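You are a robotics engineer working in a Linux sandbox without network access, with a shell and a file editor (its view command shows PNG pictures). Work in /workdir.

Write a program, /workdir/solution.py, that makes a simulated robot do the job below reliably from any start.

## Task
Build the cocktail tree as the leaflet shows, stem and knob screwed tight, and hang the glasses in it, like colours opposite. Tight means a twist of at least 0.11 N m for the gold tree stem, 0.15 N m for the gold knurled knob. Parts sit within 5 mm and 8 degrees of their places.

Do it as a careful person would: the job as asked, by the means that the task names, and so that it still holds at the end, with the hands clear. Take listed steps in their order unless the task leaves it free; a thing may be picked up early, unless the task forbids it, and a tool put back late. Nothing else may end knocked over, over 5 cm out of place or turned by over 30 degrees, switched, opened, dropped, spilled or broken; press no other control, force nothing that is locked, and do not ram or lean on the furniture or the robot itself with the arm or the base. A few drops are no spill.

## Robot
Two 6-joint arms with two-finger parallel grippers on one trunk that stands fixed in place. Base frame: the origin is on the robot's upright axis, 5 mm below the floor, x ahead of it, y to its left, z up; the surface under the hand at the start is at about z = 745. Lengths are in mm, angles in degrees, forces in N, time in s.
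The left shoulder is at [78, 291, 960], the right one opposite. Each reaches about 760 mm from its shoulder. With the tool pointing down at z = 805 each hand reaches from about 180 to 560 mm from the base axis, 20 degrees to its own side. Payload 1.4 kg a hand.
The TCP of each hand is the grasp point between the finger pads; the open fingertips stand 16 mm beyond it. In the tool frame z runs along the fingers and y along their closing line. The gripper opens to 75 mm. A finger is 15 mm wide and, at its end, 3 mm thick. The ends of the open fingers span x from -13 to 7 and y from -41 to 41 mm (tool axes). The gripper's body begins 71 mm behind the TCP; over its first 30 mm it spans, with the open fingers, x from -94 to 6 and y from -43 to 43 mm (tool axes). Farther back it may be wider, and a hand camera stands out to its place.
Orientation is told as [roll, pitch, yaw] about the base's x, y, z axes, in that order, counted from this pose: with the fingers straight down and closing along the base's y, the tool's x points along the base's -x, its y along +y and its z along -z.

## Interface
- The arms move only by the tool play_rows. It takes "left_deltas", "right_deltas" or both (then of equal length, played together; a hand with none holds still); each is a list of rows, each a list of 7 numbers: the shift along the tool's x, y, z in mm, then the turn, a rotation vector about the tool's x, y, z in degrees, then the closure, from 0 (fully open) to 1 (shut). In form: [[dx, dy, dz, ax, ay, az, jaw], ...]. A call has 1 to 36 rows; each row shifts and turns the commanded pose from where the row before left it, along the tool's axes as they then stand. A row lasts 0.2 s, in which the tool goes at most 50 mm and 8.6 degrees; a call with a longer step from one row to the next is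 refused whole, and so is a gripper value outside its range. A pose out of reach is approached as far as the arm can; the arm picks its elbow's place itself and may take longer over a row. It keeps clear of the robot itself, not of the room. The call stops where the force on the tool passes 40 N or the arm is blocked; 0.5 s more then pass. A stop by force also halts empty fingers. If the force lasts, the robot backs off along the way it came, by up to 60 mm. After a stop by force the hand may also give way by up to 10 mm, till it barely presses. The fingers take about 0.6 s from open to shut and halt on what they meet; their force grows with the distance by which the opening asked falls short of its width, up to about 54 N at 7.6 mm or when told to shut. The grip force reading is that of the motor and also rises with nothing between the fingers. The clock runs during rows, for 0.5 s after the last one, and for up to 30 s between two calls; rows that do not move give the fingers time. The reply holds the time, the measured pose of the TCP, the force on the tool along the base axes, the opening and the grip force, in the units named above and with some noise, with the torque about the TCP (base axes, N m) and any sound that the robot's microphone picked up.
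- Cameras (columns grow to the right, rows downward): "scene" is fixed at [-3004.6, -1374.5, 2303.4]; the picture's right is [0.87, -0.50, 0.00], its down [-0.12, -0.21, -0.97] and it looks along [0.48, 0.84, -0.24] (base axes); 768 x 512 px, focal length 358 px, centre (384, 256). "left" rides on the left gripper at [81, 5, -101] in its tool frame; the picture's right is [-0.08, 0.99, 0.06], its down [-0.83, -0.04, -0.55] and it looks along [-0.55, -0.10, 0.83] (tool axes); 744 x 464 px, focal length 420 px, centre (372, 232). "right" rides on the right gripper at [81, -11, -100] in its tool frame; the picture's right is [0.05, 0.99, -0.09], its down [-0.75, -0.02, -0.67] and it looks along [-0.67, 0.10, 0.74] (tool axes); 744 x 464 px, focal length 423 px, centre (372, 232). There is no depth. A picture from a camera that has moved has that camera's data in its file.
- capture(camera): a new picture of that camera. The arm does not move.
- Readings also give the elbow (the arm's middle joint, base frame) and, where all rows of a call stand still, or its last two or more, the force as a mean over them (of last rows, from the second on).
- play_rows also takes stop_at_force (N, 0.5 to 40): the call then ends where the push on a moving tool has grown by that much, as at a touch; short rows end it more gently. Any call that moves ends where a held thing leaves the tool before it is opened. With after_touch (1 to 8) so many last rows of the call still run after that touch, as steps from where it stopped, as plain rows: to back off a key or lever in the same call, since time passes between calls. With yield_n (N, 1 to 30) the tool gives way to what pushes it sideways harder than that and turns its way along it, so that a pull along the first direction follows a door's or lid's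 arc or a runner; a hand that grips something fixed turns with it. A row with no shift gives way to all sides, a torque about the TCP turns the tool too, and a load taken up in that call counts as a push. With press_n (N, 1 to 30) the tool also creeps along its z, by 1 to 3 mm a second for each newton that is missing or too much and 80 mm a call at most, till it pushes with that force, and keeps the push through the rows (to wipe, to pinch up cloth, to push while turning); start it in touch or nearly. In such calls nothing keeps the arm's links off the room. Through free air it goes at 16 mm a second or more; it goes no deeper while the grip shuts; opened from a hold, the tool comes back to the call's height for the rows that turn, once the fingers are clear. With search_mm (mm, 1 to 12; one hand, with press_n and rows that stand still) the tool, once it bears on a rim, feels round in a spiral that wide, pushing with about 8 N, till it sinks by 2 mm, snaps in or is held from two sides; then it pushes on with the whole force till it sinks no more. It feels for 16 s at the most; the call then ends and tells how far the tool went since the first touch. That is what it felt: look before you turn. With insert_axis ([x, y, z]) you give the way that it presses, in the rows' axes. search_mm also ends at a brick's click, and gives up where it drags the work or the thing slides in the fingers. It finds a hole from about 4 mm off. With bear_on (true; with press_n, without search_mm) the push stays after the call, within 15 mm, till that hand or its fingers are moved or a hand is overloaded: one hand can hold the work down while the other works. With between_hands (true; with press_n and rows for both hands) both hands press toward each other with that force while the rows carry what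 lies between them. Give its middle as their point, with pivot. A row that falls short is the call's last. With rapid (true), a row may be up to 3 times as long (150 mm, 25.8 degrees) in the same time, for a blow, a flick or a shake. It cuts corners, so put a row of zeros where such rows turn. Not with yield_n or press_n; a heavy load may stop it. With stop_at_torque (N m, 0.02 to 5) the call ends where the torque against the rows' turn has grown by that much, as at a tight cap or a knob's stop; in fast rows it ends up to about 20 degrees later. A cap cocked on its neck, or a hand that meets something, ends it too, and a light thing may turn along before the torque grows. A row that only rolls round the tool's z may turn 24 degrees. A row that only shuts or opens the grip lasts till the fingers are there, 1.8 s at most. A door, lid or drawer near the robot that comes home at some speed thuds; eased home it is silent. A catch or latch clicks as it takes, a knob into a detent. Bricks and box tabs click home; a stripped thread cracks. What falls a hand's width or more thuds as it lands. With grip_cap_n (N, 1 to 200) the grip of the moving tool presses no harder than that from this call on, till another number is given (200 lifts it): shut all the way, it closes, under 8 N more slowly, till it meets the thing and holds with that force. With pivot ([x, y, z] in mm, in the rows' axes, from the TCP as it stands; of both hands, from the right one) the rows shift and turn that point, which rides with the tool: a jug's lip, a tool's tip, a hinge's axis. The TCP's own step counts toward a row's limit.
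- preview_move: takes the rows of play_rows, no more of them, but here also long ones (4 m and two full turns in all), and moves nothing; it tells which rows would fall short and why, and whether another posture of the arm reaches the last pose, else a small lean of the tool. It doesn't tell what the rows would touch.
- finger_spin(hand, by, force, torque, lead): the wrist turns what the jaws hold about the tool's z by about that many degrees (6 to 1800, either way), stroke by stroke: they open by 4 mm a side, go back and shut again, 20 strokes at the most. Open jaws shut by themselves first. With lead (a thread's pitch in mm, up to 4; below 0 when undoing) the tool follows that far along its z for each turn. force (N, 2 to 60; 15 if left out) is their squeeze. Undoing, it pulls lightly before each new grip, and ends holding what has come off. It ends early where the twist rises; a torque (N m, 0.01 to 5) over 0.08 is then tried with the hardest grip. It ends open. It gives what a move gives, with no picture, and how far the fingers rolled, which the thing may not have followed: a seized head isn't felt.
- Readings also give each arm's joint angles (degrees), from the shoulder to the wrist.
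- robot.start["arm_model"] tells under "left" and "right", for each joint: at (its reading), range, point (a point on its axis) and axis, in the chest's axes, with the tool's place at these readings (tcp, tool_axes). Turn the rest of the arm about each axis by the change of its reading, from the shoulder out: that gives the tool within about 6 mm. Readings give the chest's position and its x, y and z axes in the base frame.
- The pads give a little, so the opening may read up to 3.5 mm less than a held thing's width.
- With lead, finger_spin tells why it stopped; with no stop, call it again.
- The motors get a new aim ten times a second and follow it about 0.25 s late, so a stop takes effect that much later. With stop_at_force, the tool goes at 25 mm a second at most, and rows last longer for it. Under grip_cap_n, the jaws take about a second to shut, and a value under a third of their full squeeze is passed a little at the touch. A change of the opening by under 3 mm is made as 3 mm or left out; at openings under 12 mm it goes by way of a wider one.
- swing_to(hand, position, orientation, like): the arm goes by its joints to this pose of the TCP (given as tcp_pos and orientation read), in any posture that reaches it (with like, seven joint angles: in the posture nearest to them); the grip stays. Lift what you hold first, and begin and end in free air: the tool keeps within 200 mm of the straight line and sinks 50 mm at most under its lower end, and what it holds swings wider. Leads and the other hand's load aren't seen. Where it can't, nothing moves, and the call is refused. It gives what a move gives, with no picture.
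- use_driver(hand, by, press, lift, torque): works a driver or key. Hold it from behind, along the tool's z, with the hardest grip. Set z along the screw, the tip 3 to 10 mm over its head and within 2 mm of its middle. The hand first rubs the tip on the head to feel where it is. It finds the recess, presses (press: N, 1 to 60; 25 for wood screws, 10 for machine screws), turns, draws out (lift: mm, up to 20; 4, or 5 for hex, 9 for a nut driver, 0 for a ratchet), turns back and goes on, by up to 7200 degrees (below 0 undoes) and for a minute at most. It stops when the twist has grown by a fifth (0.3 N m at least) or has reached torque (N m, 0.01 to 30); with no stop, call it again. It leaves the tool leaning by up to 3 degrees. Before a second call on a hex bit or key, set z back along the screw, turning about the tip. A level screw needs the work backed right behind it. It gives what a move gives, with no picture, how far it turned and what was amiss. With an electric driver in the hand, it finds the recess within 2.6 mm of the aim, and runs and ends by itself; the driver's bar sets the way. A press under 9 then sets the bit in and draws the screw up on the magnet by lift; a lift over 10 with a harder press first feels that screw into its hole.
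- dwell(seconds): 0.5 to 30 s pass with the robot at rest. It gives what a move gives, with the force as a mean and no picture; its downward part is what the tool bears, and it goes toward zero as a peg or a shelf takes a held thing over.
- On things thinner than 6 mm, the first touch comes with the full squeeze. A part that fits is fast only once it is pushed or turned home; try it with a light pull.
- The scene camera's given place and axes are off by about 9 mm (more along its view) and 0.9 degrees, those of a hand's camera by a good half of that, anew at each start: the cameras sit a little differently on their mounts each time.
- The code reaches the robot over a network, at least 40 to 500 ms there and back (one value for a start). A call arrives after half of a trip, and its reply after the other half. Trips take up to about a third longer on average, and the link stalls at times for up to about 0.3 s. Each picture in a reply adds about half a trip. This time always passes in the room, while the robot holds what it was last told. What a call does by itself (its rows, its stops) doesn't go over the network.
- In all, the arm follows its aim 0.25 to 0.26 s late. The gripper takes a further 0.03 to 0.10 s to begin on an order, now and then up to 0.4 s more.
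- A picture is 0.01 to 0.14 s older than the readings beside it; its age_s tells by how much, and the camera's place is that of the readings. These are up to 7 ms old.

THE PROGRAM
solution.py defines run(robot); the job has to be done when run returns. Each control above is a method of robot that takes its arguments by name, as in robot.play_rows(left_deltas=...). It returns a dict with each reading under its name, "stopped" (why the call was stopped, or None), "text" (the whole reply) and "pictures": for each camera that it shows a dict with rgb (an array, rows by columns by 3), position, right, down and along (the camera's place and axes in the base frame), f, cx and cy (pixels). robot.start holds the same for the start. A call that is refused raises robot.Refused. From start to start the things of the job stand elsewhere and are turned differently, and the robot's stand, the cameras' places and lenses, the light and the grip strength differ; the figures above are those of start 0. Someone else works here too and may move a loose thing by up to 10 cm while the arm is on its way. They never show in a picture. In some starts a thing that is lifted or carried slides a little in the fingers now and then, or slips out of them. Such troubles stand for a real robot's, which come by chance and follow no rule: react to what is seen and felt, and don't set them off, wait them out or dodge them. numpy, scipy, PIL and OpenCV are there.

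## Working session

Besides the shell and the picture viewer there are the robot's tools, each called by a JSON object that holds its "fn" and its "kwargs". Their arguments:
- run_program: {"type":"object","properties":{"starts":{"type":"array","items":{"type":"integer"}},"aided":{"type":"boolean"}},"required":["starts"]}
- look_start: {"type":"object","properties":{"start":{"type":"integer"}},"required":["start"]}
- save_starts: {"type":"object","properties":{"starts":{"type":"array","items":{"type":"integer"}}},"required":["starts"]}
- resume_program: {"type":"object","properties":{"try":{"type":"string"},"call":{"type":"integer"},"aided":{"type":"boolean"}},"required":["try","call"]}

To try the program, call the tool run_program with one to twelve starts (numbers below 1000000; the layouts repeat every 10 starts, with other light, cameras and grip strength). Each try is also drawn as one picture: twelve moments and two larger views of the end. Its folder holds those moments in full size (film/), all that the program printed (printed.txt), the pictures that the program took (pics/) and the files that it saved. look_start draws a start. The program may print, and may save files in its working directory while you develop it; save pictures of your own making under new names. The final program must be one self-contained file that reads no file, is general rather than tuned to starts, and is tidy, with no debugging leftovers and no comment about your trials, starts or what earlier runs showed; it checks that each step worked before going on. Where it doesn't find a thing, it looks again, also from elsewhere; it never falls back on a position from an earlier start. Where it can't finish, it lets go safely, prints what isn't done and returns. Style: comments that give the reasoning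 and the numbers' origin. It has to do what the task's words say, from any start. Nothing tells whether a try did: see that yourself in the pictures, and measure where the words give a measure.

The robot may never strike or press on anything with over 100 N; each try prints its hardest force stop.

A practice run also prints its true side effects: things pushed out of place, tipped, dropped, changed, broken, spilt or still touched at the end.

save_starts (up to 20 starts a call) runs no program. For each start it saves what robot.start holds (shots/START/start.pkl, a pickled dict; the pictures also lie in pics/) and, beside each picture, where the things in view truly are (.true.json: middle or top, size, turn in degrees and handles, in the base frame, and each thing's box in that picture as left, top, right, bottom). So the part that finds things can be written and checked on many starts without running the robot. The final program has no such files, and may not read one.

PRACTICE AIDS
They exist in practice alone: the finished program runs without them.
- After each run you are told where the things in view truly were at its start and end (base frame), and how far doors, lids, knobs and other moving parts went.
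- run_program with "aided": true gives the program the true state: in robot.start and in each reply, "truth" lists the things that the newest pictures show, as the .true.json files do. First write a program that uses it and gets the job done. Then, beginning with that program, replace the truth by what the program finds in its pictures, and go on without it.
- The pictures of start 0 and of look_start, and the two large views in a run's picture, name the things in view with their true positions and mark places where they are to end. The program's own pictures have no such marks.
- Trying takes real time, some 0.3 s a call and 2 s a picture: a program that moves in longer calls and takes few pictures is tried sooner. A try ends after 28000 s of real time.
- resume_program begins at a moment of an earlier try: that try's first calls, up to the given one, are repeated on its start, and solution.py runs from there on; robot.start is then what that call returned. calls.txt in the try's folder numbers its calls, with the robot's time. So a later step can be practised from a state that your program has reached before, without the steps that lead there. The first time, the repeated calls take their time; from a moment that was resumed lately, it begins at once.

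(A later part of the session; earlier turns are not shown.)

```bash
cd /workdir; cat src/f_world.py
```

```text
# ======================================================================================================
# The world: one Kalman filter over both arms' errors, the cameras' mounts and the things' poses
# ======================================================================================================

PLATE = Shape().add_piece(box((-80, 152), (-440, 440), (800, 885)), BLACK)  # carries the arms; from pictures
GOLD_GROUND = Shape().add_turned([(radius + 2, z) for radius, z in BOSS], GOLD)  # no gold edge shows against it
MAP_X, MAP_Y = np.arange(0, 1200, 10), np.arange(-1200, 1200, 10)


class Thing:
    """Something with an estimated pose `local` in its parent: the table, a hand or another thing."""

    def __init__(self, kind, parent, local):
        self.kind, self.parent, self.local = kind, parent, local
        self.seen_from, self.tried_from, self.seen_in, self.misses, self.fit = [], [], -1, 0, None
        self.seated = False

    @property
    def T(self):
        return self.local if self.parent is None else self.parent.T @ self.local

    @property
    def middle(self):
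        return apply(self.T, self.kind.shape.middle)

    @property
    def confirmed(self):
        """Seen at one place from two sides, which a figure on the leaflet would not be."""
        return len(self.seen_from) > 1 and norm(np.ptp(self.seen_from, axis=0)) > 60

    def locate(self, size):
        above, J = (np.eye(4), np.zeros((6, size))) if self.parent is None else self.parent.locate(size)
        T = above @ self.local
        J = step_map(np.eye(3), T[:3, 3] - above[:3, 3]) @ J
        own = step_map(above)
        if self.kind and self.kind.shape.is_round:
            own[3:] -= np.outer(T[:3, 2], T[:3, 2] @ own[3:])
        J[:, self.slots] += own
        return T, J

    def correct(self, step):
        if self.kind and self.kind.shape.is_round:  # nothing can be known of a turn about its own axis
            step = step - np.r_[0, 0, 0, self.local[:3, 2] * (self.local[:3, 2] @ step[3:])]
        self.local = nudged(self.local, step)


class World:
    def __init__(self, arms):
        self.arms, self.nodes, self.things, self.P, self.pictures = arms, [], [], np.zeros((0, 0)), 0
        self.table = self.enter(Thing(None, None, pose(p=(0, 0, 742))), spread((0, 0, 10), 0))
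        for arm in arms:
            self.enter(arm, np.diag(np.r_[ERROR_SPREAD, [0.5] * 3, [0.15] * 3] ** 2))
            arm.camera = self.enter(Thing(None, arm, arm.told_mount), spread(5, 0.35))
        self.white, self.not_white = np.zeros((2, len(MAP_X), len(MAP_Y)))
        self.fence = np.zeros((0, 3))  # lines on the table beyond which the arms keep high
        self.reserved = []  # (centre, radius) of places on the table where nothing is to be left
        self.unlucky = []  # tool poses at which something went wrong

    # ---- the filter

    def enter(self, node, covariance):
        node.slots = len(self.P) + np.arange(len(covariance))
        self.P = np.pad(self.P, (0, len(covariance)))
        self.nodes.append(node)
        self.loosen(node, covariance)
        return node

    def loosen(self, node, covariance):
        self.P[np.ix_(node.slots, node.slots)] += covariance

    def attach(self, thing, parent, local, covariance):
        """Gives a thing a new parent and pose, and forgets what was known of the old one."""
        thing.parent, thing.local, thing.misses = parent, local, 0
        self.P[thing.slots], self.P[:, thing.slots] = 0, 0
        self.loosen(thing, covariance)

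    def shove(self, thing, by, doubt):
        thing.local = shifted(thing.local, by)
        self.loosen(thing, spread((doubt, doubt, 0), 0))

    def forget(self, thing):
        self.P = np.delete(np.delete(self.P, thing.slots, 0), thing.slots, 1)
        self.things.remove(thing)
        self.nodes.remove(thing)
        for node in self.nodes:
            node.slots = node.slots - 6 * (node.slots > thing.slots[0])

    def update(self, H, miss, noise, gate=np.inf):
        """Kalman update for `miss + H @ step = 0`; refused if the miss is too unlikely."""
        S = H @ self.P @ H.T + noise
        if miss @ np.linalg.solve(S, miss) > gate:
            return False
        gain = np.linalg.solve(S, H @ self.P).T
        self.P -= gain @ S @ gain.T
        self.P = (self.P + self.P.T) / 2
        for node in self.nodes:
            node.correct(-gain[node.slots] @ miss)
        return True

    def relative(self, viewer, node):
        """A node's pose in another's frame, and its derivative by the state."""
        (C, by_viewer), (T, J) = viewer.locate(len(self.P)), node.locate(len(self.P))
        return inv(C) @ T, step_map(C[:3, :3].T) @ (J - step_map(np.eye(3), T[:3, 3] - C[:3, 3]) @ by_viewer)

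    def absorb(self, camera, node, shape, fit, gate=np.inf):
        M, J = self.relative(camera, node)
        step = step_between(fit.M, M)
        if shape.is_round:  # a turn about its own axis does not show
            step[3:] = rotvec(swing(fit.M[:3, 2], M[:3, 2]))
            J[3:] -= np.outer(M[:3, 2], M[:3, 2] @ J[3:])
        strength, axes = np.linalg.eigh(fit.information)
        root, axes = np.sqrt(strength[strength > 1e-4]), axes[:, strength > 1e-4].T
        A = axes * root[:, None]
        # The shapes are only so exact, least of all the glasses with their refracted outlines.
        inexact = (3.0 if shape.colours[0] in (PINK, PURPLE) else 1.0) ** 2 * spread(0.12, 0.2)
        inexact[:3, :3] += np.outer(M[:3, 3], M[:3, 3]) * inexact[0, 0] / 30 ** 2
        return self.update(A @ J, A @ step - axes @ fit.gradient / root, np.eye(len(A)) + A @ inexact @ A.T, gate)

    def settle(self, thing):
        """Tells the filter that a loose thing lies flat on the table, if it seems to."""
        for R, height in thing.kind.rests[:1 if thing.kind is BRANCH else None]:
            up = thing.local[:3, :3] @ R[2]
            if thing.kind.shape.is_round and abs(R[2, 2]) < 0.5:
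                axis = thing.local[:3, 2]
                rows, miss = [np.r_[0, 0, 0, unit(np.cross(axis, Z))]], [(axis[2] - R[2, 2]) / DEG]
            else:
                rows, miss = [*np.eye(6)[3:5]], [*rotvec(swing(Z, up))[:2]]
            H = np.zeros((len(rows) + 1, len(self.P)))
            H[:, thing.slots] = [np.eye(6)[2], *rows]
            if self.update(H, np.r_[thing.local[2, 3] - height, miss], np.diag([0.3] + [0.2] * len(rows)) ** 2, 14):
                return True
        return False

    def pin(self, thing, position, play):
        """Tells the filter that a thing's seat holds it upright at that position, within some play (mm and degrees)."""
        H = np.zeros((5, len(self.P)))
        H[:, thing.slots[:5]] = np.eye(5)
        miss = np.r_[thing.local[:3, 3] - position, rotvec(swing(Z, thing.local[:3, 2]))[:2]]
        self.update(H, miss, play ** 2 * np.eye(5))
        thing.seated = True

    # ---- what is known

    @property
    def height(self):
        return self.table.local[2, 3]

    def loose(self, *kinds):
        return [t for t in self.things if t.parent is self.table and t.confirmed and (not kinds or t.kind in kinds)]

    def nearest_arm(self, point):
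        return min(self.arms, key=lambda arm: norm(point - arm.base))

    def remoteness(self, thing):
        return norm(thing.middle - self.nearest_arm(thing.middle).base)

    def lacking(self):
        """The kinds of which not every piece is accounted for."""
        sure = [t.kind for t in self.things if t.confirmed and (t.parent is not self.table or not t.misses)]
        return [kind for kind in KINDS if sure.count(kind) < kind.count]

    def table_margin(self, points):
        """How far inside the white table top the points lie."""
        top = cv2.morphologyEx((self.white > self.not_white).astype(np.uint8), cv2.MORPH_OPEN, np.ones((3, 3)))
        count, labels, stats, _ = cv2.connectedComponentsWithStats(top)
        if count < 2:
            return np.zeros(len(points))
        cells = np.argwhere(labels == 1 + stats[1:, cv2.CC_STAT_AREA].argmax())
        edges = ConvexHull(np.c_[MAP_X[cells[:, 0]], MAP_Y[cells[:, 1]]]).equations
        return -(np.asarray(points)[:, :2] @ edges[:, :2].T + edges[:, 2]).max(1)

    # ---- taking in a picture

    def see(self, arm, data):
        self.pictures += 1
        arm.read = camera_pose(data) @ inv(arm.told_mount)  # the same reading, with more digits
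        # What the error model leaves over (about 0.5 mm and 0.15 degrees) is remembered only for nearby postures.
        q = arm.joints(arm.read)
        memory, wobble = np.exp(-0.05 - norm(q - arm.pictured_at) / 50), arm.slots[-6:]
        arm.wobble, arm.pictured_at = arm.wobble * memory, q
        self.P[wobble] *= memory
        self.P[:, wobble] *= memory
        self.P[np.ix_(wobble, wobble)] += (1 - memory ** 2) * spread(0.6, 0.15)
        view = View(self, arm, Picture(data, arm.whites))
        view.fit_fingers()
        order = sorted(self.things, key=lambda t: (t is not arm.held, not t.confirmed, KINDS.index(t.kind)))
        # A thing that does not fit at first gets a second chance once the others have pinned the camera down.
        for thing in [t for t in order if view.track(t, False) is False]:
            if view.track(thing, True) is False:
                thing.misses += 1
        view.map_table()
        for thing in order:
            if thing.kind is BRANCH and thing.parent is self.table and thing.seen_in == self.pictures:
                view.challenge(thing)
        view.discover()
        for thing in list(self.things):
            if thing.parent is self.table and thing.kind is not FOOT and self.is_phantom(thing):
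                self.forget(thing)
        return view

    def is_phantom(self, thing):
        """Whether a thing has been missed too often, or would have to lie inside the foot or the rest."""
        points = apply(thing.T, thing.kind.skin)
        return thing.misses > (2 if thing.confirmed else 0) or any(
            (other.kind.shape.distance(apply(inv(other.T), points)) < -1).mean() > 0.35
            for other in self.loose(FOOT, REST) if other is not thing and other.seen_in == self.pictures)


class View:
    """The work on one picture."""

    def __init__(self, world, arm, picture):
        self.world, self.arm, self.picture, self.camera = world, arm, picture, arm.camera
        self.hand = hand_shape(round(arm.opening, 1))
        self.robot = [(PLATE, np.eye(4))] + [b for a in world.arms if a is not arm for b in a.bodies()]

    def bodies(self, things):
        back = inv(self.camera.T)
        return [(self.hand, inv(self.camera.local))] + [(shape, back @ T) for shape, T in self.robot + [
            (t.kind.shape, t.T) for t in things]]

    def others(self, thing=None):
        return self.bodies([t for t in self.world.things if t is not thing and (t.misses == 0 or t.parent is not self.world.table)])

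    def fit_fingers(self):
        """The fingers in the picture tell where the camera really sits on the hand."""
        if self.arm.held is None and len(self.camera.seen_from) < 8:
            M, J = self.world.relative(self.camera, self.arm)
            reaches = (5, 3, 2) if self.camera.seen_from else (45, 25, 12, 6, 3, 2)
            fit = Fit(self.picture, self.hand, M, J @ self.world.P @ J.T + spread(0.5, 0.1), reaches=reaches)
            if fit.support > 0.6 and self.world.absorb(self.camera, self.arm, self.hand, fit, 40):
                self.camera.seen_from.append(self.camera.T[:3, 3])

    def convincing(self, kind, fit, least):
        """Whether enough of a fitted outline is there, and filled with the right material."""
        if fit.support < least or fit.count < 14:
            return False
        outline = fit.outline
        pixels = (outline.pixels - 2.5 * outline.normal)[outline.outer & (outline.colour == kind.colour)]
        return len(pixels) < 10 or all(sample(maps[kind.colour], pixels[None]).mean() > share
                                       for maps, share in ((self.picture.maps, 0.15), (self.picture.may_be, 0.33)))

    def track(self, thing, may_have_moved):
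        """Looks for a known thing where it should be. True: found. False: missing. None: out of sight."""
        world, picture, kind = self.world, self.picture, thing.kind
        M, J = world.relative(self.camera, thing)
        middle, radius = apply(M, kind.shape.middle), kind.shape.radius
        if middle[2] < 30 or norm(middle) > 900 or not picture.inside(picture.project(middle), -picture.f * radius / middle[2]):
            return None
        thing.tried_from.append(self.camera.T[:3, 3])
        others = self.others(thing)
        if thing.parent is not world.table and kind is STEM:
            others += [(GOLD_GROUND, inv(self.camera.T) @ foot.T) for foot in world.loose(FOOT)]
        outline = Outline(picture, kind.shape, M, others)
        showing = outline.outer.sum() / outline.whole
        if outline.outer.sum() < 20 or showing < 0.15:
            return None
        known = J @ world.P @ J.T
        at_middle = step_map(np.eye(3), middle - M[:3, 3])
        sideways = np.cross(unit(middle), np.eye(3)) @ at_middle[:3]
        blur = np.sqrt(np.trace(sideways @ known @ sideways.T)) * picture.f / middle[2]  # in pixels
        from_middle = np.linalg.inv(at_middle)
        slack = from_middle @ (spread(8, 10) if may_have_moved else spread(1, 1.5)) @ from_middle.T
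        begins = [M]
        if blur > 5 or may_have_moved:
            begins.append(self.slide(kind, M, others, 3 * blur + 25 * may_have_moved * picture.f / middle[2]))
        reaches = (20, 12, 8, 5, 3, 2) if may_have_moved else (10, 6, 4, 3, 2)
        fit = max((Fit(picture, kind.shape, M, 4 * known + slack, others, reaches, b) for b in begins),
                  key=lambda f: f.count * f.support)
        found = self.convincing(kind, fit, 0.55 if may_have_moved or blur > 5 else 0.42)
        found &= fit.share > (0.25 if blur > 5 else 0.08)
        if found and not world.absorb(self.camera, thing, kind.shape, fit, 30):
            if not may_have_moved:
                return False
            found = fit.share > 0.25 and thing.confirmed and self.follow(thing, fit)
        if not found:
            return False if showing > 0.45 and norm(middle) < 650 or thing.parent is not world.table else None
        self.sighted(thing, fit)
        return True

    def follow(self, thing, fit):
        """Takes in the fit of a thing that has moved: by a turn on its seat or a slide, if that explains it."""
        world = self.world
        moves = [spread(0, (0, 0, 15))] if thing.seated else [spread(8, 10)]
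        if thing.parent is world.table:
            moves = [spread((15, 15, 0), (0, 0, 15))] + moves * (thing.kind is not FOOT)
        for move in moves:
            world.loosen(thing, move)
            if world.absorb(self.camera, thing, thing.kind.shape, fit, 30):
                return True
            world.loosen(thing, -move)
        return False

    def sighted(self, thing, fit):
        thing.seen_from.append(self.camera.T[:3, 3])
        thing.seen_in, thing.misses, thing.fit = self.world.pictures, 0, fit

    def evidence(self, colour, hidden):
        """+1 where the material shows, -1 where it does not, 0 where nothing can be said."""
        evidence = 2 * self.picture.maps[colour] - 1
        if colour == GOLD:  # gold can glare white
            evidence[(self.picture.bright > 250) & (evidence < -0.4)] = -0.4
        return evidence * (1 - hidden)

    def match(self, kind, stack, evidence, around, reach):
        """Slides the silhouette of each pose in a stack over the evidence; returns the scores and shifted poses."""
        picture = self.picture
        middles = stack[:, :3, :3] @ kind.shape.middle + stack[:, :3, 3]
        cell = max(1.0, kind.cell * picture.f / middles[0, 2])
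        points = kind.bulk @ stack[:, :3, :3].transpose(0, 2, 1) + stack[:, None, :3, 3]
        cells = np.rint((picture.project(points) - picture.project(middles)[:, None]) / cell).astype(int)
        half, steps = min(int(abs(cells).max()), 90), int(reach / cell) + 1
        corner = around - cell * (half + steps)
        patch = cv2.warpAffine(evidence, np.c_[np.eye(2) * cell, corner], (2 * (half + steps) + 1,) * 2,
                               flags=cv2.INTER_LINEAR | cv2.WARP_INVERSE_MAP)
        up = self.camera.T[2, :3]
        scores, moved = [], []
        for M, middle, at in zip(stack, middles, np.clip(cells, -half, half) + half):
            template = np.zeros((2 * half + 1,) * 2, np.float32)
            template[at[:, 1], at[:, 0]] = 1
            _, score, _, where = cv2.minMaxLoc(cv2.matchTemplate(patch, template, cv2.TM_CCORR))
            ray = picture.rays(around + (np.array(where) - steps) * cell)
            steep = max(unit(ray) @ up, unit(middle) @ up) < -0.3  # then keep the height, else the distance
            scores.append(score * cell ** 2)
            moved.append(shifted(M, ray * ((middle @ up) / (ray @ up) if steep else middle[2]) - middle))
        return np.array(scores), moved

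    def slide(self, kind, M, others, reach):
        near = norm(apply(M, kind.shape.middle)) + 10
        hidden = self.picture.paint([(shape, N) for shape, N in others if shape.colours[0] in (BLACK, kind.colour)
                                     or shape.radius < 80 and norm(apply(N, shape.middle)) < near])
        around = self.picture.project(apply(M, kind.shape.middle))
        return self.match(kind, M[None], self.evidence(kind.colour, hidden), around, min(reach, 120))[1][0]

    def map_table(self):
        """Counts for each cell of the table's plane how often it looked white and how often not."""
        picture, world = self.picture, self.world
        grid = np.stack([*np.meshgrid(MAP_X, MAP_Y, indexing="ij"), np.full(world.white.shape, world.height)], -1)
        points = apply(inv(self.camera.T), grid)
        pixels = picture.project(points)
        shows = picture.inside(pixels, 2) & (points[..., 2] > 50) & (norm(points, axis=-1) < 2.5 * (
            self.camera.T[2, 3] - world.height)) & (sample(picture.paint(self.others(), 6), pixels) == 0)
        white = (sample(picture.chroma, pixels) < 0.09) & (sample(picture.bright, pixels) > 0.45 * np.percentile(
            picture.bright[::8, ::8], 90))
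        world.white += shows & white
        world.not_white += shows & ~white

    def on_plane(self, pixel, height):
        C = self.camera.T
        ray = C[:3, :3] @ self.picture.rays(pixel)
        return C[:3, 3] + ray * (self.world.height + height - C[2, 3]) / min(ray[2], -1e-3)

    def discover(self):
        """Tries to explain each patch of a part's material that no known thing accounts for."""
        picture = self.picture
        for colour in (MARBLE, BEECH, PINK, PURPLE, WALNUT, GOLD):
            kinds, tried = [k for k in KINDS if k.colour == colour], np.zeros(picture.bright.shape, np.uint8)
            if not set(kinds) & set(self.world.lacking()):
                continue
            least = {MARBLE: 5000, BEECH: 4000, GOLD: 300}.get(colour, 1100)  # mm2: about a third of a silhouette
            hidden = None
            for _ in range(10):
                if hidden is None:
                    others = self.others()
                    hidden = self.explained(colour, others)
                free = (picture.maps[colour] > 0.5).astype(np.uint8) & ~hidden & ~tried
                free = cv2.morphologyEx(cv2.medianBlur(free, 3), cv2.MORPH_CLOSE, np.ones((5, 5), np.uint8))
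                _, labels, stats, centres = cv2.connectedComponentsWithStats(free)
                patches = []
                for label in np.flatnonzero(stats[1:, cv2.CC_STAT_AREA] > 80) + 1:
                    at = self.on_plane(centres[label], 15)
                    depth = apply(inv(self.camera.T), at)[2]
                    area = stats[label, cv2.CC_STAT_AREA] * (depth / picture.f) ** 2
                    boss = any(t.kind is FOOT and norm((t.T[:3, 3] - self.on_plane(centres[label], BOSS_TOP))[:2]) < 15
                               for t in self.world.things) and colour == GOLD
                    if least < area < 35 * least and depth < 850 and not boss and self.surrounded(labels == label) \
                            and self.world.table_margin([at])[0] > 0:
                        patches.append((area, label))
                if not patches:
                    break
                label = max(patches)[1]
                corner, size = stats[label, :2], stats[label, 2:4]
                kind, fit = self.identify(kinds, corner + size / 2, size.max() / 2, stats[label, cv2.CC_STAT_AREA],
                                          self.evidence(colour, hidden), others)
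                if fit and self.add(kind, fit):
                    hidden = None
                else:
                    tried |= labels == label

    def surrounded(self, patch):
        """Whether a patch has table top beside it, unlike the floor or the things on other furniture."""
        picture = self.picture
        patch = patch[::2, ::2].astype(np.uint8)
        around = cv2.dilate(patch, np.ones((15, 15), np.uint8)) > patch
        table = (picture.chroma < 0.1) & (picture.bright > 85) | (picture.maps[MARBLE] > 0.5)
        return table[::2, ::2][around].mean() > 0.15

    def explained(self, colour, bodies):
        """The pixels in which no further thing of that material could show."""
        return self.picture.paint([b for b in bodies if b[0].colours[0] in (BLACK, colour) or b[0].radius < 85], 3)

    def challenge(self, thing):
        """A branch's ring fits whichever way its bar points, so a poor fit has to stand against other poses."""
        old = thing.fit
        if old.support < 0.88 and old.share > 0.35:
            others, around = self.others(thing), self.picture.project(apply(old.M, RING_MIDDLE))
            reach = 45 * self.picture.f / old.M[2, 3]
            _, fit = self.identify([BRANCH], around, reach, 300, self.evidence(GOLD, self.explained(GOLD, others)), others)
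            if fit and fit.merit > 1.2 * old.merit and norm(step_between(old.M, fit.M)[3:]) > 12:
                self.put(thing, fit)

    def identify(self, kinds, around, reach, area, evidence, others):
        """Tries every resting pose of the kinds on a patch; returns the kind and fit that explain it best."""
        back = inv(self.camera.T)
        best = (0, None, None)
        for kind in kinds:
            stack = []
            for R, height in kind.rests:
                upright = R[2, 2] > 0.99
                period = 1 if upright and kind.shape.is_round else kind.period if upright else 360
                for yaw in range(0, period, 12 if kind.shape.radius > 50 else 18):
                    turned = rot(yaw * Z) @ R
                    middle = turned @ kind.shape.middle
                    stack.append(back @ pose(turned, self.on_plane(around, height + middle[2]) - middle))
            reach = max(reach, 0.6 * kind.shape.radius * self.picture.f / stack[0][2, 3])
            scores, moved = self.match(kind, np.array(stack), evidence, around, reach)
            for index in np.argsort(-scores)[:8 if kind is BRANCH else 3]:
                if scores[index] < 0.12 * min(area, 3000):
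                    break
                M = moved[index]
                about = step_map(back, M[:3, 3] - apply(M, kind.shape.middle))
                tilt = 12 if kind is BRANCH else 4
                loose = about @ spread(12, (tilt, tilt, 15)) @ about.T
                fit = Fit(self.picture, kind.shape, M, loose, others, (14, 9, 6, 4, 3, 2))
                if self.convincing(kind, fit, 0.55 if kind in GLASSES else 0.66) and fit.share > 0.38:
                    upside_down = (self.camera.T @ fit.M)[2, 2] < -0.5  # rare, and much alike from above
                    merit = fit.merit * kind.shape.spacing * (0.85 if upside_down else 1)
                    best = max(best, (merit, kind, fit), key=lambda entry: entry[0])
        return best[1:]

    def add(self, kind, fit):
        """Enters a newly found thing; it replaces one of its kind that has gone missing."""
        world = self.world
        local = inv(world.table.T) @ self.camera.T @ fit.M
        for other in world.things:
            alike = other.kind.colour == kind.colour or (other.kind, kind) == (REST, HUB)  # its end grain is dark
            if alike and other.seen_in == world.pictures and other.kind.shape.radius >= kind.shape.radius:
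                if (other.kind.shape.distance(apply(inv(other.fit.M) @ fit.M, kind.bulk)) < 1).mean() > 0.3:
                    return False  # it is a piece of that other thing
        same = [t for t in world.things if t.kind is kind]
        gone = [t for t in same if t.seen_in < world.pictures and (kind is FOOT or t.misses and t in world.loose())]
        thing = min(gone, key=lambda t: norm(t.local[:3, 3] - local[:3, 3]), default=None)
        if thing is None or thing.confirmed and norm(thing.local[:3, 3] - local[:3, 3]) > 160:
            if kind is FOOT and same:
                return False
            thing = world.enter(Thing(kind, world.table, local), np.zeros((6, 6)))
            world.things.append(thing)
        self.put(thing, fit)
        return True

    def put(self, thing, fit):
        world = self.world
        world.attach(thing, world.table, inv(world.table.T) @ self.camera.T @ fit.M, spread(40, 20))
        world.absorb(self.camera, thing, thing.kind.shape, fit)
        world.settle(thing)
        self.sighted(thing, fit)
```

```bash
cd /workdir/dev; cat har.py lg.sh fk.sh ed.py; ls; ls ../runs | tail -12; cat ../solution.py
```

```text
"""dev harness"""
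import sys,os,pickle,time,traceback,functools,io
os.environ['OPENBLAS_NUM_THREADS']='1'
import sol as S
from sol import *
from dbg import overlay
cv2.setNumThreads(1)
np.set_printoptions(precision=1,suppress=True,linewidth=200)
LOG=None; N=[0]; CLK=[0]; TRUTH=[None]
def log(*a):
    global LOG
    if LOG is None: LOG=open('dev.txt','w')
    print(f'[{N[0]} {CLK[0]:.0f}]',*a,file=LOG,flush=True)
def say(*a): print(f'[{N[0]}]',*a); log('##',*a)
class P(pickle.Pickler):
    def persistent_id(s,o):
        if isinstance(o,S.Kind): return S.KINDS.index(o)
        if isinstance(o,Wrap): return 'robot'
        if isinstance(o,S.Fit): return 'none'
class U(pickle.Unpickler):
    robot=None
    def persistent_load(s,i): return s.robot if i=='robot' else None if i=='none' else S.KINDS[i]
def dump(o,p):
    with open(p,'wb') as f: P(f).dump(o)
def load(p,robot=None):
    u=U(open(p,'rb')); u.robot=robot; return u.load()
def checkpoint(rig,tag=''):
    os.makedirs('ck',exist_ok=True); dump(rig,f'ck/{N[0]}.pkl'); log('CHECKPOINT',tag)
class Wrap:
    def __init__(s,robot): s._r=robot; s.start=robot.start; s.Refused=robot.Refused
    def __getattr__(s,name):
        def f(**k):
            r=getattr(s._r,name)(**k); N[0]+=1; CLK[0]=r.get('clock',CLK[0]); s.last=r
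            if r.get('truth'): TRUTH[0]=r['truth']
            if name!='capture':
                h=k.get('hand') or ('left' if 'left_deltas' in k else 'right'); rows=k.get(h+'_deltas')
                log(h[0],*([len(rows),np.sum(rows,0)[:6],round(rows[-1][6],2)] if rows else []),{a:b for a,b in k.items() if 'deltas' not in a and a!='hand'} or '','->',np.array(r[h+'_tcp_pos']),np.array(r[h+'_orientation']),'F',np.array(r[h+'_contact_force']),'t',r[h+'_ft_torque'][2],'w',r[h+'_width'],r[h+'_gripper_force'],'STOP '+r['stopped'] if r['stopped'] else '',*[l for l in r['text'].split('\n') if not l.startswith(('left','right','chest','head','clock','truth'))])
            return r
        return f
_see=S.World.see
def see(s,arm,data):
    os.makedirs('ov',exist_ok=True); n=s.pictures+1
    w,nw=s.white,s.not_white; s.white,s.not_white=w.astype(np.uint8),nw.astype(np.uint8)
    dump((s,arm,{**data,'rgb':cv2.imencode('.png',data['rgb'],[cv2.IMWRITE_PNG_COMPRESSION,1])[1]}),f'ov/{n}.pkl'); s.white,s.not_white=w,nw
    before={t:t.local.copy() for t in s.things}; t0=time.process_time()
    v=_see(s,arm,data)
    cv2.imwrite(f'ov/{n}.jpg',overlay(S,v)[...,::-1],[cv2.IMWRITE_JPEG_QUALITY,92])
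    o=[]
    for t in s.things:
        nm=t.kind.name.replace('branch rest','rest')[:4]
        if t not in before: o.append(f'NEW {nm}{t.middle}')
        elif t is arm.held or norm(step_between(before[t],t.local))>4: o.append(f'{"HELD " if t is arm.held else ""}{nm}{step_between(before[t],t.local)}'+(f' s{t.fit.support:.2f}/{t.fit.share:.2f}' if t.seen_in==n else ' unseen'))
        elif t.misses: o.append(f'{nm} m{t.misses}')
    o+=[f'GONE {t.kind.name}' for t in before if t not in s.things]
    log(f'PIC {n} {arm.name[0]} {time.process_time()-t0:.1f}s',sum(t.seen_in==n for t in s.things),'; '.join(o))
    return v
def hook(): S.World.see=see
def trace(cls,*names):
    for n in names:
        def mk(f,n):
            def g(s,*a,**k):
                log('>>',n,*[x.name if isinstance(x,(Arm,Kind)) else f'{x.kind.name}{x.middle}' if isinstance(x,Thing) else f'stop{x.rest[:3,3]}{x.release[:3,2]}' if isinstance(x,Stop) else x if isinstance(x,np.ndarray) and x.size<4 else '' for x in a]); return f(s,*a,**k)
            return g
        setattr(cls,n,mk(getattr(cls,n),n))
def resume(robot,run,call):
    N[0]=call; return load(f'/workdir/runs/{run}/ck/{call}.pkl',Wrap(robot))
def tr(name): return [(*[int(x) for x in t['centre']],int(t['yaw']),t['tilt']) for t in TRUTH[0] if name in t['name']]
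def extra(r): return [l for l in r['text'].split('\n') if not l.startswith(('left','right','chest','head','clock','truth'))]
def alltrace():
    hook(); trace(Handler,'pick','put_down','look_anew','fetch'); trace(Builder,'draw_foot','set_aside','draw_nearer','make_way','lay_down','verify')
    f=Builder.press_home
    def ph(s,arm,slot,*a):
        rel=lambda:np.r_[(inv(s.place_of(slot))@arm.held.T)[:3,3],(inv(s.place_of(slot))@arm.held.T)[:2,2]/DEG]
        b=rel(); r=f(s,arm,slot,*a); log('## press',slot,b,'->',rel(),r); return r
    Builder.press_home=ph
def drive(robot,H=None,most=3):
    tr_=[]
    ns=Builder.next_step
    def step(s,*a): checkpoint(s); return ns(s,*a)
    Builder.next_step=step
    sb=Builder.setback
    def setback(s,t): log('## TROUBLE',t,[f'{f.name}:{f.lineno}' for f in traceback.extract_tb(t.__traceback__) if 'sol' in f.filename][2:]); print(N[0],end=' '); sb(s,t); tr_.append(len(s.tree)); assert tr_.count(len(s.tree))<most,'enough'
    Builder.setback=setback
    H=H or Builder(Wrap(robot))
    try: H.build(); H.finish()
    except AssertionError: pass
    except Exception: say(traceback.format_exc()[-700:])
    say('END',len(H.tree),'pics',H.world.pictures,'cpu',round(time.process_time()))
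# lg.sh RUN from to [grep]
awk -v a=$2 -v b=$3 '{n=substr($1,2)+0} n>=a && n<=b' /workdir/runs/$1/dev.txt | grep -E "${4:-.}" | sed 's/  */ /g; s/\[ /[/g; s/ \]/]/g; s/-\?0\. /0 /g' | cut -c1-${W:-200}
cd /workdir/dev; export OPENBLAS_NUM_THREADS=1; python3 build.py; echo ${@:-0 30 40 1 21 2 12 3 33 4 24 34 5 15 6 16 26 7 37 8 9 49} | xargs -n 1 -P 2 timeout 250 python3 fake.py 2>&1 | sed 's| draw_nearer,plan_hook||g' | cut -c1-270
def sub(f,*pairs):
    p=f'/workdir/src/{f}' if not f.startswith('/') else f
    import glob
    p=glob.glob(p+'*')[0]; s=open(p).read()
    for a,b in zip(pairs[::2],pairs[1::2]):
        if isinstance(a,tuple):
            i=s.index(a[0]); j=s.index(a[1],i) if a[1] else len(s); s=s[:i]+b+s[j:]
        else:
            assert s.count(a)==1,(s.count(a),a); s=s.replace(a,b)
    open(p,'w').write(s)
__pycache__
ba.py
build.py
col0.py
crop.py
dbg.py
drv.py
e1.py
ed.py
errfit.py
fake.py
fk.sh
gt.py
har.py
hues.py
kin0.py
lay.pkl
layouts.py
lg.sh
lm.py
mc.py
meas.py
meas1.py
meas2.py
mklay.py
mont.py
ms.py
ov.py
replay.py
rp.sh
sfm.py
show.py
sol.py
t.py
t1.py
top.py
019_start44
019_start6
019_start7
019_start9
020_start9
021_start9
022_start13
022_start15
022_start5
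022_start6
022_start7
022_start9
import sys; sys.path.insert(0,'/workdir/dev')
from har import *
alltrace()
def run(robot): drive(robot)
```

```bash
cd /workdir/dev; W=170 bash lg.sh 022_start7 0 600 ">>|##" | head -70
```

```text
[10 24] >> look_anew pink glass[563.6 -361.9 780.]
[12 29] >> look_anew branch[771.4 240.1 748.]
[23 54] >> look_anew branch rest[674.5 386.3 753.3]
[25 56] >> look_anew branch[835.1 470.3 746.9]
[27 60] >> set_aside branch[499.7 215.6 747.8]
[27 60] >> fetch branch[499.7 215.6 747.8] 
[27 60] >> pick left branch[499.7 215.6 747.8] 
[38 76] >> put_down left stop[504.9 496.8 763.][-0.1 0.2 1.] 
[48 91] >> set_aside hub[518.6 49.4 755.8]
[48 91] >> fetch hub[518.6 49.4 755.8] 
[48 91] >> pick left hub[518.6 49.4 755.8] 
[57 105] >> put_down left stop[400 -100 743.1][0 0 1.] 
[64 117] >> draw_foot
[92 159] >> set_aside branch[767.6 234.5 748.9]
[92 159] >> fetch branch[767.6 234.5 748.9] 
[92 159] >> pick left branch[767.6 234.5 748.9] 
[99 170] >> put_down left stop[415.1 416.8 764.2][0.1 0.2 1.] 
[106 182] >> set_aside branch[832.6 466.4 749.]
[106 182] >> fetch branch[832.6 466.4 749.] 
[106 182] >> make_way branch[832.6 466.4 749.]
[106 182] >> draw_nearer branch[832.6 466.4 749.]
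[114 202] >> look_anew branch[806.1 461.6 749.2]
[116 206] >> set_aside branch[796. 460.6 749.2]
[116 206] >> fetch branch[796. 460.6 749.2] 
[116 206] >> pick left branch[796. 460.6 749.2] 
[125 218] >> put_down left stop[415.1 -256.8 764.3][0.1 -0.2 1.] 
[133 234] >> fetch stem[643.2 -224.2 762.1] 
[133 234] >> pick right stem[643.2 -224.2 762.1] 
[144 253] >> put_down right stop[360 -398. 763.7][0 1. -0.] 
[151 265] >> pick right stem[361. -319.8 763.] 
[158 280] >> put_down right stop[400 0 744.9][0 0 1.] 
[166 296] >> pick left stem[400.4 0.5 822.7] 
[185 330] ## press ('stem', 0) [0.2 -0.1 13.2 0.5 -0.8] -> [-0.7 0.3 5.8 0.6 -0.8] True
[280 504] >> verify 
[280 504] >> look_anew stem[448.5 234.3 853.3]
[283 510] >> fetch hub[398.5 -101.6 756.8] 
[283 510] >> pick left hub[398.5 -101.6 756.8] 
[312 562] ## press ('hub', 0) [0.7 -0.2 37.8 0.4 0.3] -> [3.3 3.4 4.5 -2.7 0.2] False
[326 583] ## press ('hub', 0) [0.3 0.6 37.4 -0.5 -0.5] -> [2.8 2.8 4. -2.6 -1.] False
[338 602] ## press ('hub', 0) [-0.8 -0.9 39.2 -0.7 -0.6] -> [3. 2.9 3.3 -2.8 -1.] False
[380 651] ## press ('hub', 0) [-0.9 -7.9 27.5 13.6 15.5] -> [0.3 -7.4 11.4 13.8 17.5] False
[422 698] ## press ('hub', 0) [-1.7 -8.9 27.6 13.6 15.6] -> [-2.2 -10.2 4.1 15.3 16.1] False
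[464 747] ## press ('hub', 0) [-1.4 -8.6 27.8 13.7 15.5] -> [-0.6 -10.1 -3.9 15.5 16.7] True
[469 751] >> verify 
[469 751] >> look_anew hub[453.6 234. 933.7]
[473 760] >> look_anew hub[453.5 234. 933.7]
[475 763] >> look_anew hub[453.5 233.9 933.6]
[477 767] >> look_anew hub[453.5 233.9 933.6]
[479 772] ## TROUBLE the hub does not sit in its place ['fit:2168', 'verify:2153']
[479 772] >> fetch hub[453.5 233.9 933.5] 
[479 772] >> pick left hub[453.5 233.9 933.5] 
[483 779] ## TROUBLE the hub is not where it was ['fit:2160', 'fetch:1851', 'pick:1768', 'approach:1757']
[483 779] >> look_anew hub[453.5 233.9 933.5]
[538 891] ## TROUBLE the hub is nowhere to be seen ['find:2276']
[538 891] ## END 1 pics 110 cpu 49
```

```bash
cd /workdir/dev; W=150 bash lg.sh 022_start5 0 330 ">>|##" | head -50; cat top.py | head -40
```

```text
[10 21] >> look_anew purple glass[480.9 -166. 776.6]
[12 24] >> look_anew stem[456.2 -298.3 758.8]
[14 27] >> look_anew branch rest[578.2 422.9 751.7]
[17 34] >> look_anew hub[766.6 -199.7 752.1]
[23 48] >> look_anew knob[752.6 23.2 751.4]
[25 52] >> draw_foot
[46 76] >> set_aside branch[741.3 373.9 744.2]
[46 76] >> fetch branch[741.3 373.9 744.2] 
[46 76] >> pick left branch[741.3 373.9 744.2] 
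[57 89] >> put_down left stop[335.1 -16.8 759.6][0.1 -0.2 1.] 
[64 100] >> set_aside hub[768.2 -195.9 752.3]
[64 100] >> fetch hub[768.2 -195.9 752.3] 
[64 100] >> make_way hub[768.2 -195.9 752.3]
[64 100] >> draw_nearer hub[768.2 -195.9 752.3]
[73 120] >> look_anew hub[712.1 -202.3 752.7]
[75 124] >> set_aside hub[768.2 -196. 752.6]
[75 124] >> fetch hub[768.2 -196. 752.6] 
[75 124] >> make_way hub[768.2 -196. 752.6]
[75 124] >> draw_nearer hub[768.2 -196. 752.6]
[84 142] >> look_anew hub[709.4 -202.2 752.5]
[86 146] >> set_aside hub[768.9 -193.2 752.6]
[86 146] >> fetch hub[768.9 -193.2 752.6] 
[86 146] >> make_way hub[768.9 -193.2 752.6]
[86 146] >> draw_nearer hub[768.9 -193.2 752.6]
[95 162] >> look_anew hub[710.8 -201.2 752.6]
[97 168] >> set_aside hub[769.1 -192.8 752.4]
[97 168] >> fetch hub[769.1 -192.8 752.4] 
[97 168] >> make_way hub[769.1 -192.8 752.4]
[97 168] >> draw_nearer hub[769.1 -192.8 752.4]
[106 186] >> look_anew hub[709. -200.3 752.4]
[108 190] >> set_aside hub[769.5 -192. 752.4]
[108 190] >> fetch hub[769.5 -192. 752.4] 
[108 190] >> make_way hub[769.5 -192. 752.4]
[108 190] >> draw_nearer hub[769.5 -192. 752.4]
[119 209] >> look_anew hub[707. -198.2 752.4]
[121 213] >> set_aside hub[769.6 -190.5 752.4]
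[121 213] >> fetch hub[769.6 -190.5 752.4] 
[121 213] >> make_way hub[769.6 -190.5 752.4]
[121 213] >> draw_nearer hub[769.6 -190.5 752.4]
[130 230] >> look_anew hub[712. -197.1 752.4]
[132 234] >> set_aside hub[770 -190.1 752.4]
[132 234] >> fetch hub[770 -190.1 752.4] 
[132 234] >> make_way hub[770 -190.1 752.4]
[132 234] >> draw_nearer hub[770 -190.1 752.4]
[143 254] >> look_anew hub[709.5 -198. 752.5]
[145 259] >> set_aside hub[770.2 -189.7 752.4]
[145 259] >> fetch hub[770.2 -189.7 752.4] 
[145 259] >> make_way hub[770.2 -189.7 752.4]
[145 259] >> draw_nearer hub[770.2 -189.7 752.4]
[154 276] >> look_anew hub[713.2 -197.4 752.4]
from har import *
def top(H,sc=.5):
    w=H.world; im=np.full((int(950*sc),int(1600*sc),3),60,np.uint8)
    px=lambda p:np.c_[(800-np.atleast_2d(p)[:,1])*sc,(950-np.atleast_2d(p)[:,0])*sc].astype(np.int32)
    g=box(MAP_X,MAP_Y,[0]); cv2.fillConvexPoly(im,cv2.convexHull(px(g[w.table_margin(g)>0])),(235,235,235))
    col={GOLD:(200,160,0),WALNUT:(90,50,20),MARBLE:(60,100,70),BEECH:(220,180,140),PINK:(255,120,170),PURPLE:(130,60,200)}
    for t in sorted(w.things,key=lambda t:t.middle[2]):
        for c,k in zip(t.kind.shape.corners,t.kind.shape.colours): cv2.fillConvexPoly(im,cv2.convexHull(px(apply(t.T,c))),col[k])
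    for a in H.arms:
        for sh,T in a.bodies():
            for c in sh.corners: cv2.polylines(im,[cv2.convexHull(px(apply(T,c)))],True,(0,0,0))
        cv2.circle(im,tuple(px(a.base)[0].tolist()),int(690*sc),(255,0,0))
    if H.site is not None: cv2.circle(im,tuple(px(H.site)[0].tolist()),int(130*sc),(0,0,255))
    return im
def why(o,q):
    p=Posture(o.arm,(q+o.arm.joint_errors(q))[None]); return f'q{q} all{o.of_postures(q[None])} links{o.of_links(p)} hand{o.of_hand(p.tool,hand_spheres(45))}'
if __name__=='__main__':
    from lm import mont
    mont([top(load(f)) for f in sys.argv[1:]],cols=2,labels=[f[-12:] for f in sys.argv[1:]])
```

```bash
cd /workdir/dev; W=190 bash lg.sh 022_start7 288 345 | cut -c1-170
```

```text
[288 523] l 3 [0.5 -0.1 22.4 -0.5 0.4 -0.2] 0.07 -> [399.6 -88.8 764.] [0.6 -16.3 -91.7] F [-1.5 1.9 -0.1] t 0.0 w 70.4 0.0 
[289 524] l 1 [-4.1 2.3 -2.5 -0.4 -0.7 -0.] 0.07 -> [402.7 -93.7 765.9] [1.3 -17.1 -91.9] F [1.9 -2.8 0.3] t 0.0 w 70.4 0.0 
[290 525] l 1 [1. -0.9 -2.1 0.2 0.1 -0.2] 0.07 -> [401. -92.9 765.] [1. -17. -91.6] F [7.5 -7.6 -0.2] t -0.03 w 70.4 0.1 
[291 526] l 1 [0 0.8 -2.7 0 0 0.1] 0.07 -> [401. -90.7 764.8] [0.7 -16.8 -91.4] F [-1.2 0.6 -1.1] t -0.02 w 70.4 0.0 
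[292 528] l 2 [0 0 0 0 0 0.] 1.0 {'grip_cap_n': 25} -> [400.5 -90.3 767.5] [0.6 -16.7 -91.4] F [0.8 -0.1 1.1] t -0.02 w 55.9 27.4 
[293 530] l 4 [-8.4 0.7 -28.7 0 0 -0.] 1.0 -> [400.6 -89.7 792.5] [0.4 -16.5 -91.3] F [-0.4 0.3 -1.7] t -0.02 w 55.9 26.5 
[294 530] PIC 50 l 0.1s 4 HELD hub[0.9 0.1 0.4 -0.4 0.2 -0.1] s0.95/0.74
[295 536] l 22 [90 241. -187.8 -39. -0.2 -119.3] 1.0 -> [445.8 239.9 960.3] [2.3 -18.1 33.4] F [1.7 -0.6 3.3] t 0.0 w 55.9 26.1 
[296 540] r 15 [-186.5 299.5 277.4 -65.2 -4.4 -68.8] 0.0 -> [413.5 34.7 1038.4] [3.6 -47.3 76.8] F [-3.3 -3.6 -3.5] t 0.04 w 74.8 0.1 
[297 540] PIC 51 r 0.3s 6 hub[11.1 -3.6 18.1 16.2 13.2 -2.4] s0.65/0.60
[298 540] PIC 52 l 0.4s 5 HELD hub[-0.2 0 0.1 0 0 -0.] unseen
[299 540] PIC 53 r 0.8s 6 
[300 544] l 4 [1.2 -1.1 -14.3 -16.7 -13.1 2.4] 1.0 -> [443.8 234.5 971.6] [20.8 -30.1 28.2] F [-1.1 0.8 -0.9] t -0.06 w 55.9 26.7 
[301 545] l 1 [1.3 0.6 -1.4 0 0 0.] 1.0 -> [442.9 233.2 971.7] [20.8 -30.1 28.3] F [1.1 -1. -0.1] t -0.01 w 55.9 27.0 
[302 545] PIC 54 l 0.3s 6 HELD hub[0 0 0 0 0 0.] unseen
[303 545] PIC 55 r 0.3s 5 hub m2
[304 548] l 1 [0.4 0.4 -1.3 0 0 0.] 1.0 -> [442.4 233. 971.7] [20.9 -30 28.2] F [3.6 -1.6 0.5] t -0.01 w 55.9 27.0 
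[305 550] l 5 [7.5 -4.7 11.9 0 0 0.] 1.0 -> [439.1 233.1 957.8] [21.4 -29.6 28.1] F [4.4 -3.5 1.2] t 0.03 w 55.9 27.2 
[306 552] l 9 [12.2 -7.6 19.2 0 0 0.] 1.0 -> [440.1 234.6 939.5] [21.6 -30.5 28.] F [2. 0 2.2] t 0.0 w 55.9 26.2 
[307 554] l 5 [0.1 0 0.3 0.1 0 0.1] 1.0 -> [440.6 235.4 939.2] [22.3 -31.1 27.6] F [0.7 -0.6 2.1] t 0.0 w 55.9 26.9 
[308 556] l 3 [3.6 -2.2 5.6 0 0 0.] 1.0 -> [440.6 235.6 938.8] [22.1 -31.3 27.6] F [1. -1.7 6.1] t 0.04 w 55.9 27.6 
[309 557] l 5 [0.1 0 0.3 0.1 0 0.1] 1.0 -> [440.6 235.6 939.] [22.2 -31.9 27.2] F [2.9 -3.4 7.] t 0.06 w 55.9 26.3 
[310 559] l 3 [3.6 -2.2 5.6 0 0 0.] 1.0 -> [440.5 235.7 938.7] [22.1 -32.1 27.1] F [2.1 -2.5 9.8] t 0.03 w 55.9 26.0 
[311 561] l 5 [0.1 0 0.3 0.1 0 0.1] 1.0 -> [440.6 235.5 938.5] [21.8 -32.6 27.2] F [4. -3.7 9.] t 0.02 w 55.9 26.2 
[312 562] l 3 [3.6 -2.2 5.6 0 0 0.] 1.0 -> [440.7 235.8 938.1] [21.6 -33. 27.3] F [-1.3 -2.8 12.2] t 0.06 w 55.9 26.6 
[312 562] ## press ('hub', 0) [0.7 -0.2 37.8 0.4 0.3] -> [3.3 3.4 4.5 -2.7 0.2] False
[313 564] l 5 [-30.4 18.8 -47.9 0 0 0.] 1.0 -> [439.1 235.7 972.8] [21.9 -30.9 27.7] F [-5.9 3. -4.1] t 0.02 w 55.9 26.6 
[314 564] PIC 56 l 0.3s 5 HELD hub[0 0.1 0 0 0 -0.] unseen
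[315 564] PIC 57 r 0.4s 5 hub m4
[316 567] l 1 [-0.5 -3.8 -0.6 0 0 -0.] 1.0 -> [443.1 232.7 974.2] [21.7 -31. 27.7] F [3.2 -1.9 0.7] t -0.04 w 55.9 26.7 
[317 568] l 1 [1.9 0.4 0.8 0 0 -0.] 1.0 -> [441.4 233.5 971.3] [22.1 -30.7 27.6] F [0.1 -0.1 0.4] t 0.01 w 55.9 26.2 
[318 569] l 1 [-0.2 -0.4 -1.1 0 0 -0.] 1.0 -> [441.4 233.2 971.3] [22.1 -30.7 27.7] F [-1. 0.8 -0.7] t -0.01 w 55.9 27.2 
[319 571] l 5 [7.3 -4.5 11.5 0 0 0.] 1.0 -> [441.2 233. 960.7] [22. -30.7 27.7] F [3.7 -2.5 1.9] t 0.02 w 55.9 26.4 
[320 573] l 9 [12.2 -7.6 19.2 0 0 0.] 1.0 -> [439.9 233.8 939.1] [22.2 -31.1 27.7] F [0.7 0.4 2.8] t 0.03 w 55.9 26.7 
[321 575] l 5 [0.1 0 0.3 0.1 0 0.1] 1.0 -> [440.7 234.9 939.4] [22.9 -31.6 27.4] F [1.4 -2.2 3.9] t 0.05 w 55.9 26.3 
[322 576] l 3 [3.6 -2.2 5.6 0 0 0.] 1.0 -> [440.8 234.5 938.9] [22.9 -31.6 27.3] F [3.3 -1.5 7.] t 0.02 w 55.9 26.6 
[323 578] l 5 [0.1 0 0.3 0.1 0 0.1] 1.0 -> [441. 234.7 939.] [23.1 -32. 27.2] F [1.9 -0.9 5.1] t 0.0 w 55.9 26.9 
[324 580] l 3 [3.6 -2.2 5.6 0 0 0.] 1.0 -> [440.7 234.9 938.1] [22.6 -32.5 27.3] F [1.4 -1.1 9.8] t -0.01 w 55.9 26.9 
[325 582] l 5 [0.1 0 0.3 0.1 0 0.1] 1.0 -> [440.9 234.9 938.1] [23. -32.7 27.] F [0.1 -1.4 7.7] t 0.02 w 55.9 26.7 
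[326 583] l 3 [3.6 -2.2 5.6 0 0 0.] 1.0 -> [441.1 235. 937.8] [23. -32.8 27.] F [2.2 -2.8 11.5] t 0.07 w 55.9 26.7 
[326 583] ## press ('hub', 0) [0.3 0.6 37.4 -0.5 -0.5] -> [2.8 2.8 4. -2.6 -1.] False
[327 585] l 5 [-30.2 18.7 -47.6 0 0 0.] 1.0 -> [439.5 232.1 973.1] [22.3 -30.9 27.5] F [-2.1 0.6 -4.5] t 0.01 w 55.9 26.2 
[328 585] PIC 58 l 0.3s 5 HELD hub[0 0 0 0 0 0.] unseen
[329 585] PIC 59 r 0.3s 5 hub m6
[330 588] l 1 [-1.3 -0.9 0.5 0 0 -0.] 1.0 -> [441.5 231.3 973.2] [22.2 -31. 27.7] F [-2.2 2. -0.6] t 0.02 w 55.9 26.5 
[331 590] l 6 [8.2 -5.1 13. 0 0 0.] 1.0 -> [441.9 231. 958.6] [22.3 -30.8 27.6] F [-0.3 -0.9 0.3] t -0.01 w 55.9 26.5 
[332 592] l 9 [12.2 -7.6 19.2 0 0 0.] 1.0 -> [441.1 231.4 947.3] [21.6 -31.9 27.9] F [0.9 -2.2 7.3] t 0.0 w 55.9 26.8 
[333 594] l 5 [0.1 0 0.3 0.1 0 0.1] 1.0 -> [441.2 231.3 947.1] [22.2 -32.1 27.2] F [1.5 -2.1 7.1] t 0.03 w 55.9 26.8 
[334 596] l 3 [3.6 -2.2 5.6 0 0 0.] 1.0 -> [441.6 231.6 946.7] [22.2 -32.2 27.1] F [1.6 -5. 11.5] t 0.02 w 55.9 27.1 
[335 597] l 5 [0.1 0 0.3 0.1 0 0.1] 1.0 -> [441.5 231.5 946.5] [22.2 -32.8 26.7] F [0 -3.3 10.] t 0.02 w 55.9 26.8 
[336 599] l 3 [3.6 -2.2 5.6 0 0 0.] 1.0 -> [440.4 234.9 939.6] [22.3 -32.7 27.] F [0.9 0.2 2.3] t -0.03 w 55.9 26.2 
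[337 601] l 5 [0.1 0 0.3 0.1 0 0.1] 1.0 -> [440.9 235.1 937.5] [23. -33.1 26.8] F [1. -2.5 8.4] t 0.02 w 55.9 26.8 
[338 602] l 3 [3.6 -2.2 5.6 0 0 0.] 1.0 -> [441.1 235.3 937.1] [23.1 -33. 26.6] F [0.4 -3.2 12.4] t 0.04 w 55.9 26.9 
[338 602] ## press ('hub', 0) [-0.8 -0.9 39.2 -0.7 -0.6] -> [3. 2.9 3.3 -2.8 -1.] False
[339 604] l 5 [-31.1 19.3 -49. 0 0 -0.] 1.0 -> [440.6 231. 973.9] [21.9 -31.2 27.6] F [-2. 2. -2.] t -0.04 w 55.9 26.9 
[340 604] PIC 60 l 0.3s 5 HELD hub[0 0 0 0 0 0.] unseen
[341 604] PIC 61 r 0.3s 6 hub[6.9 -12.2 5.4 20.2 12. 2.] s0.66/0.61
[342 607] l 4 [-2.3 -2.6 -12.2 -19.5 -10.8 -1.3] 1.0 -> [440.1 226.4 975.2] [31.8 -35.5 25.9] F [4.6 -2.7 0.8] t 0.01 w 55.9 26.3 
[343 608] l 3 [-3.9 0.2 -7.4 -10.5 -6.3 -0.5] 1.0 -> [439.4 226.2 974.3] [32.5 -35.6 25.6] F [-5.9 4.7 -3.1] t 0.02 w 55.9 27.1 
[344 609] l 2 [-5. 0.2 -7.7 -10 -6.1 -0.7] 1.0 -> [439.8 226.7 974.6] [32.8 -36.2 25.5] F [-4.4 4.6 -1.8] t -0.04 w 55.9 26.8 
[345 611] l 3 [-0.8 3. -7.8 -7. -8.7 -4.8] 1.0 -> [437.4 229.1 971.3] [36.3 -41.3 24.2] F [2.5 -0.2 1.2] t -0.03 w 55.9 26.4 
```

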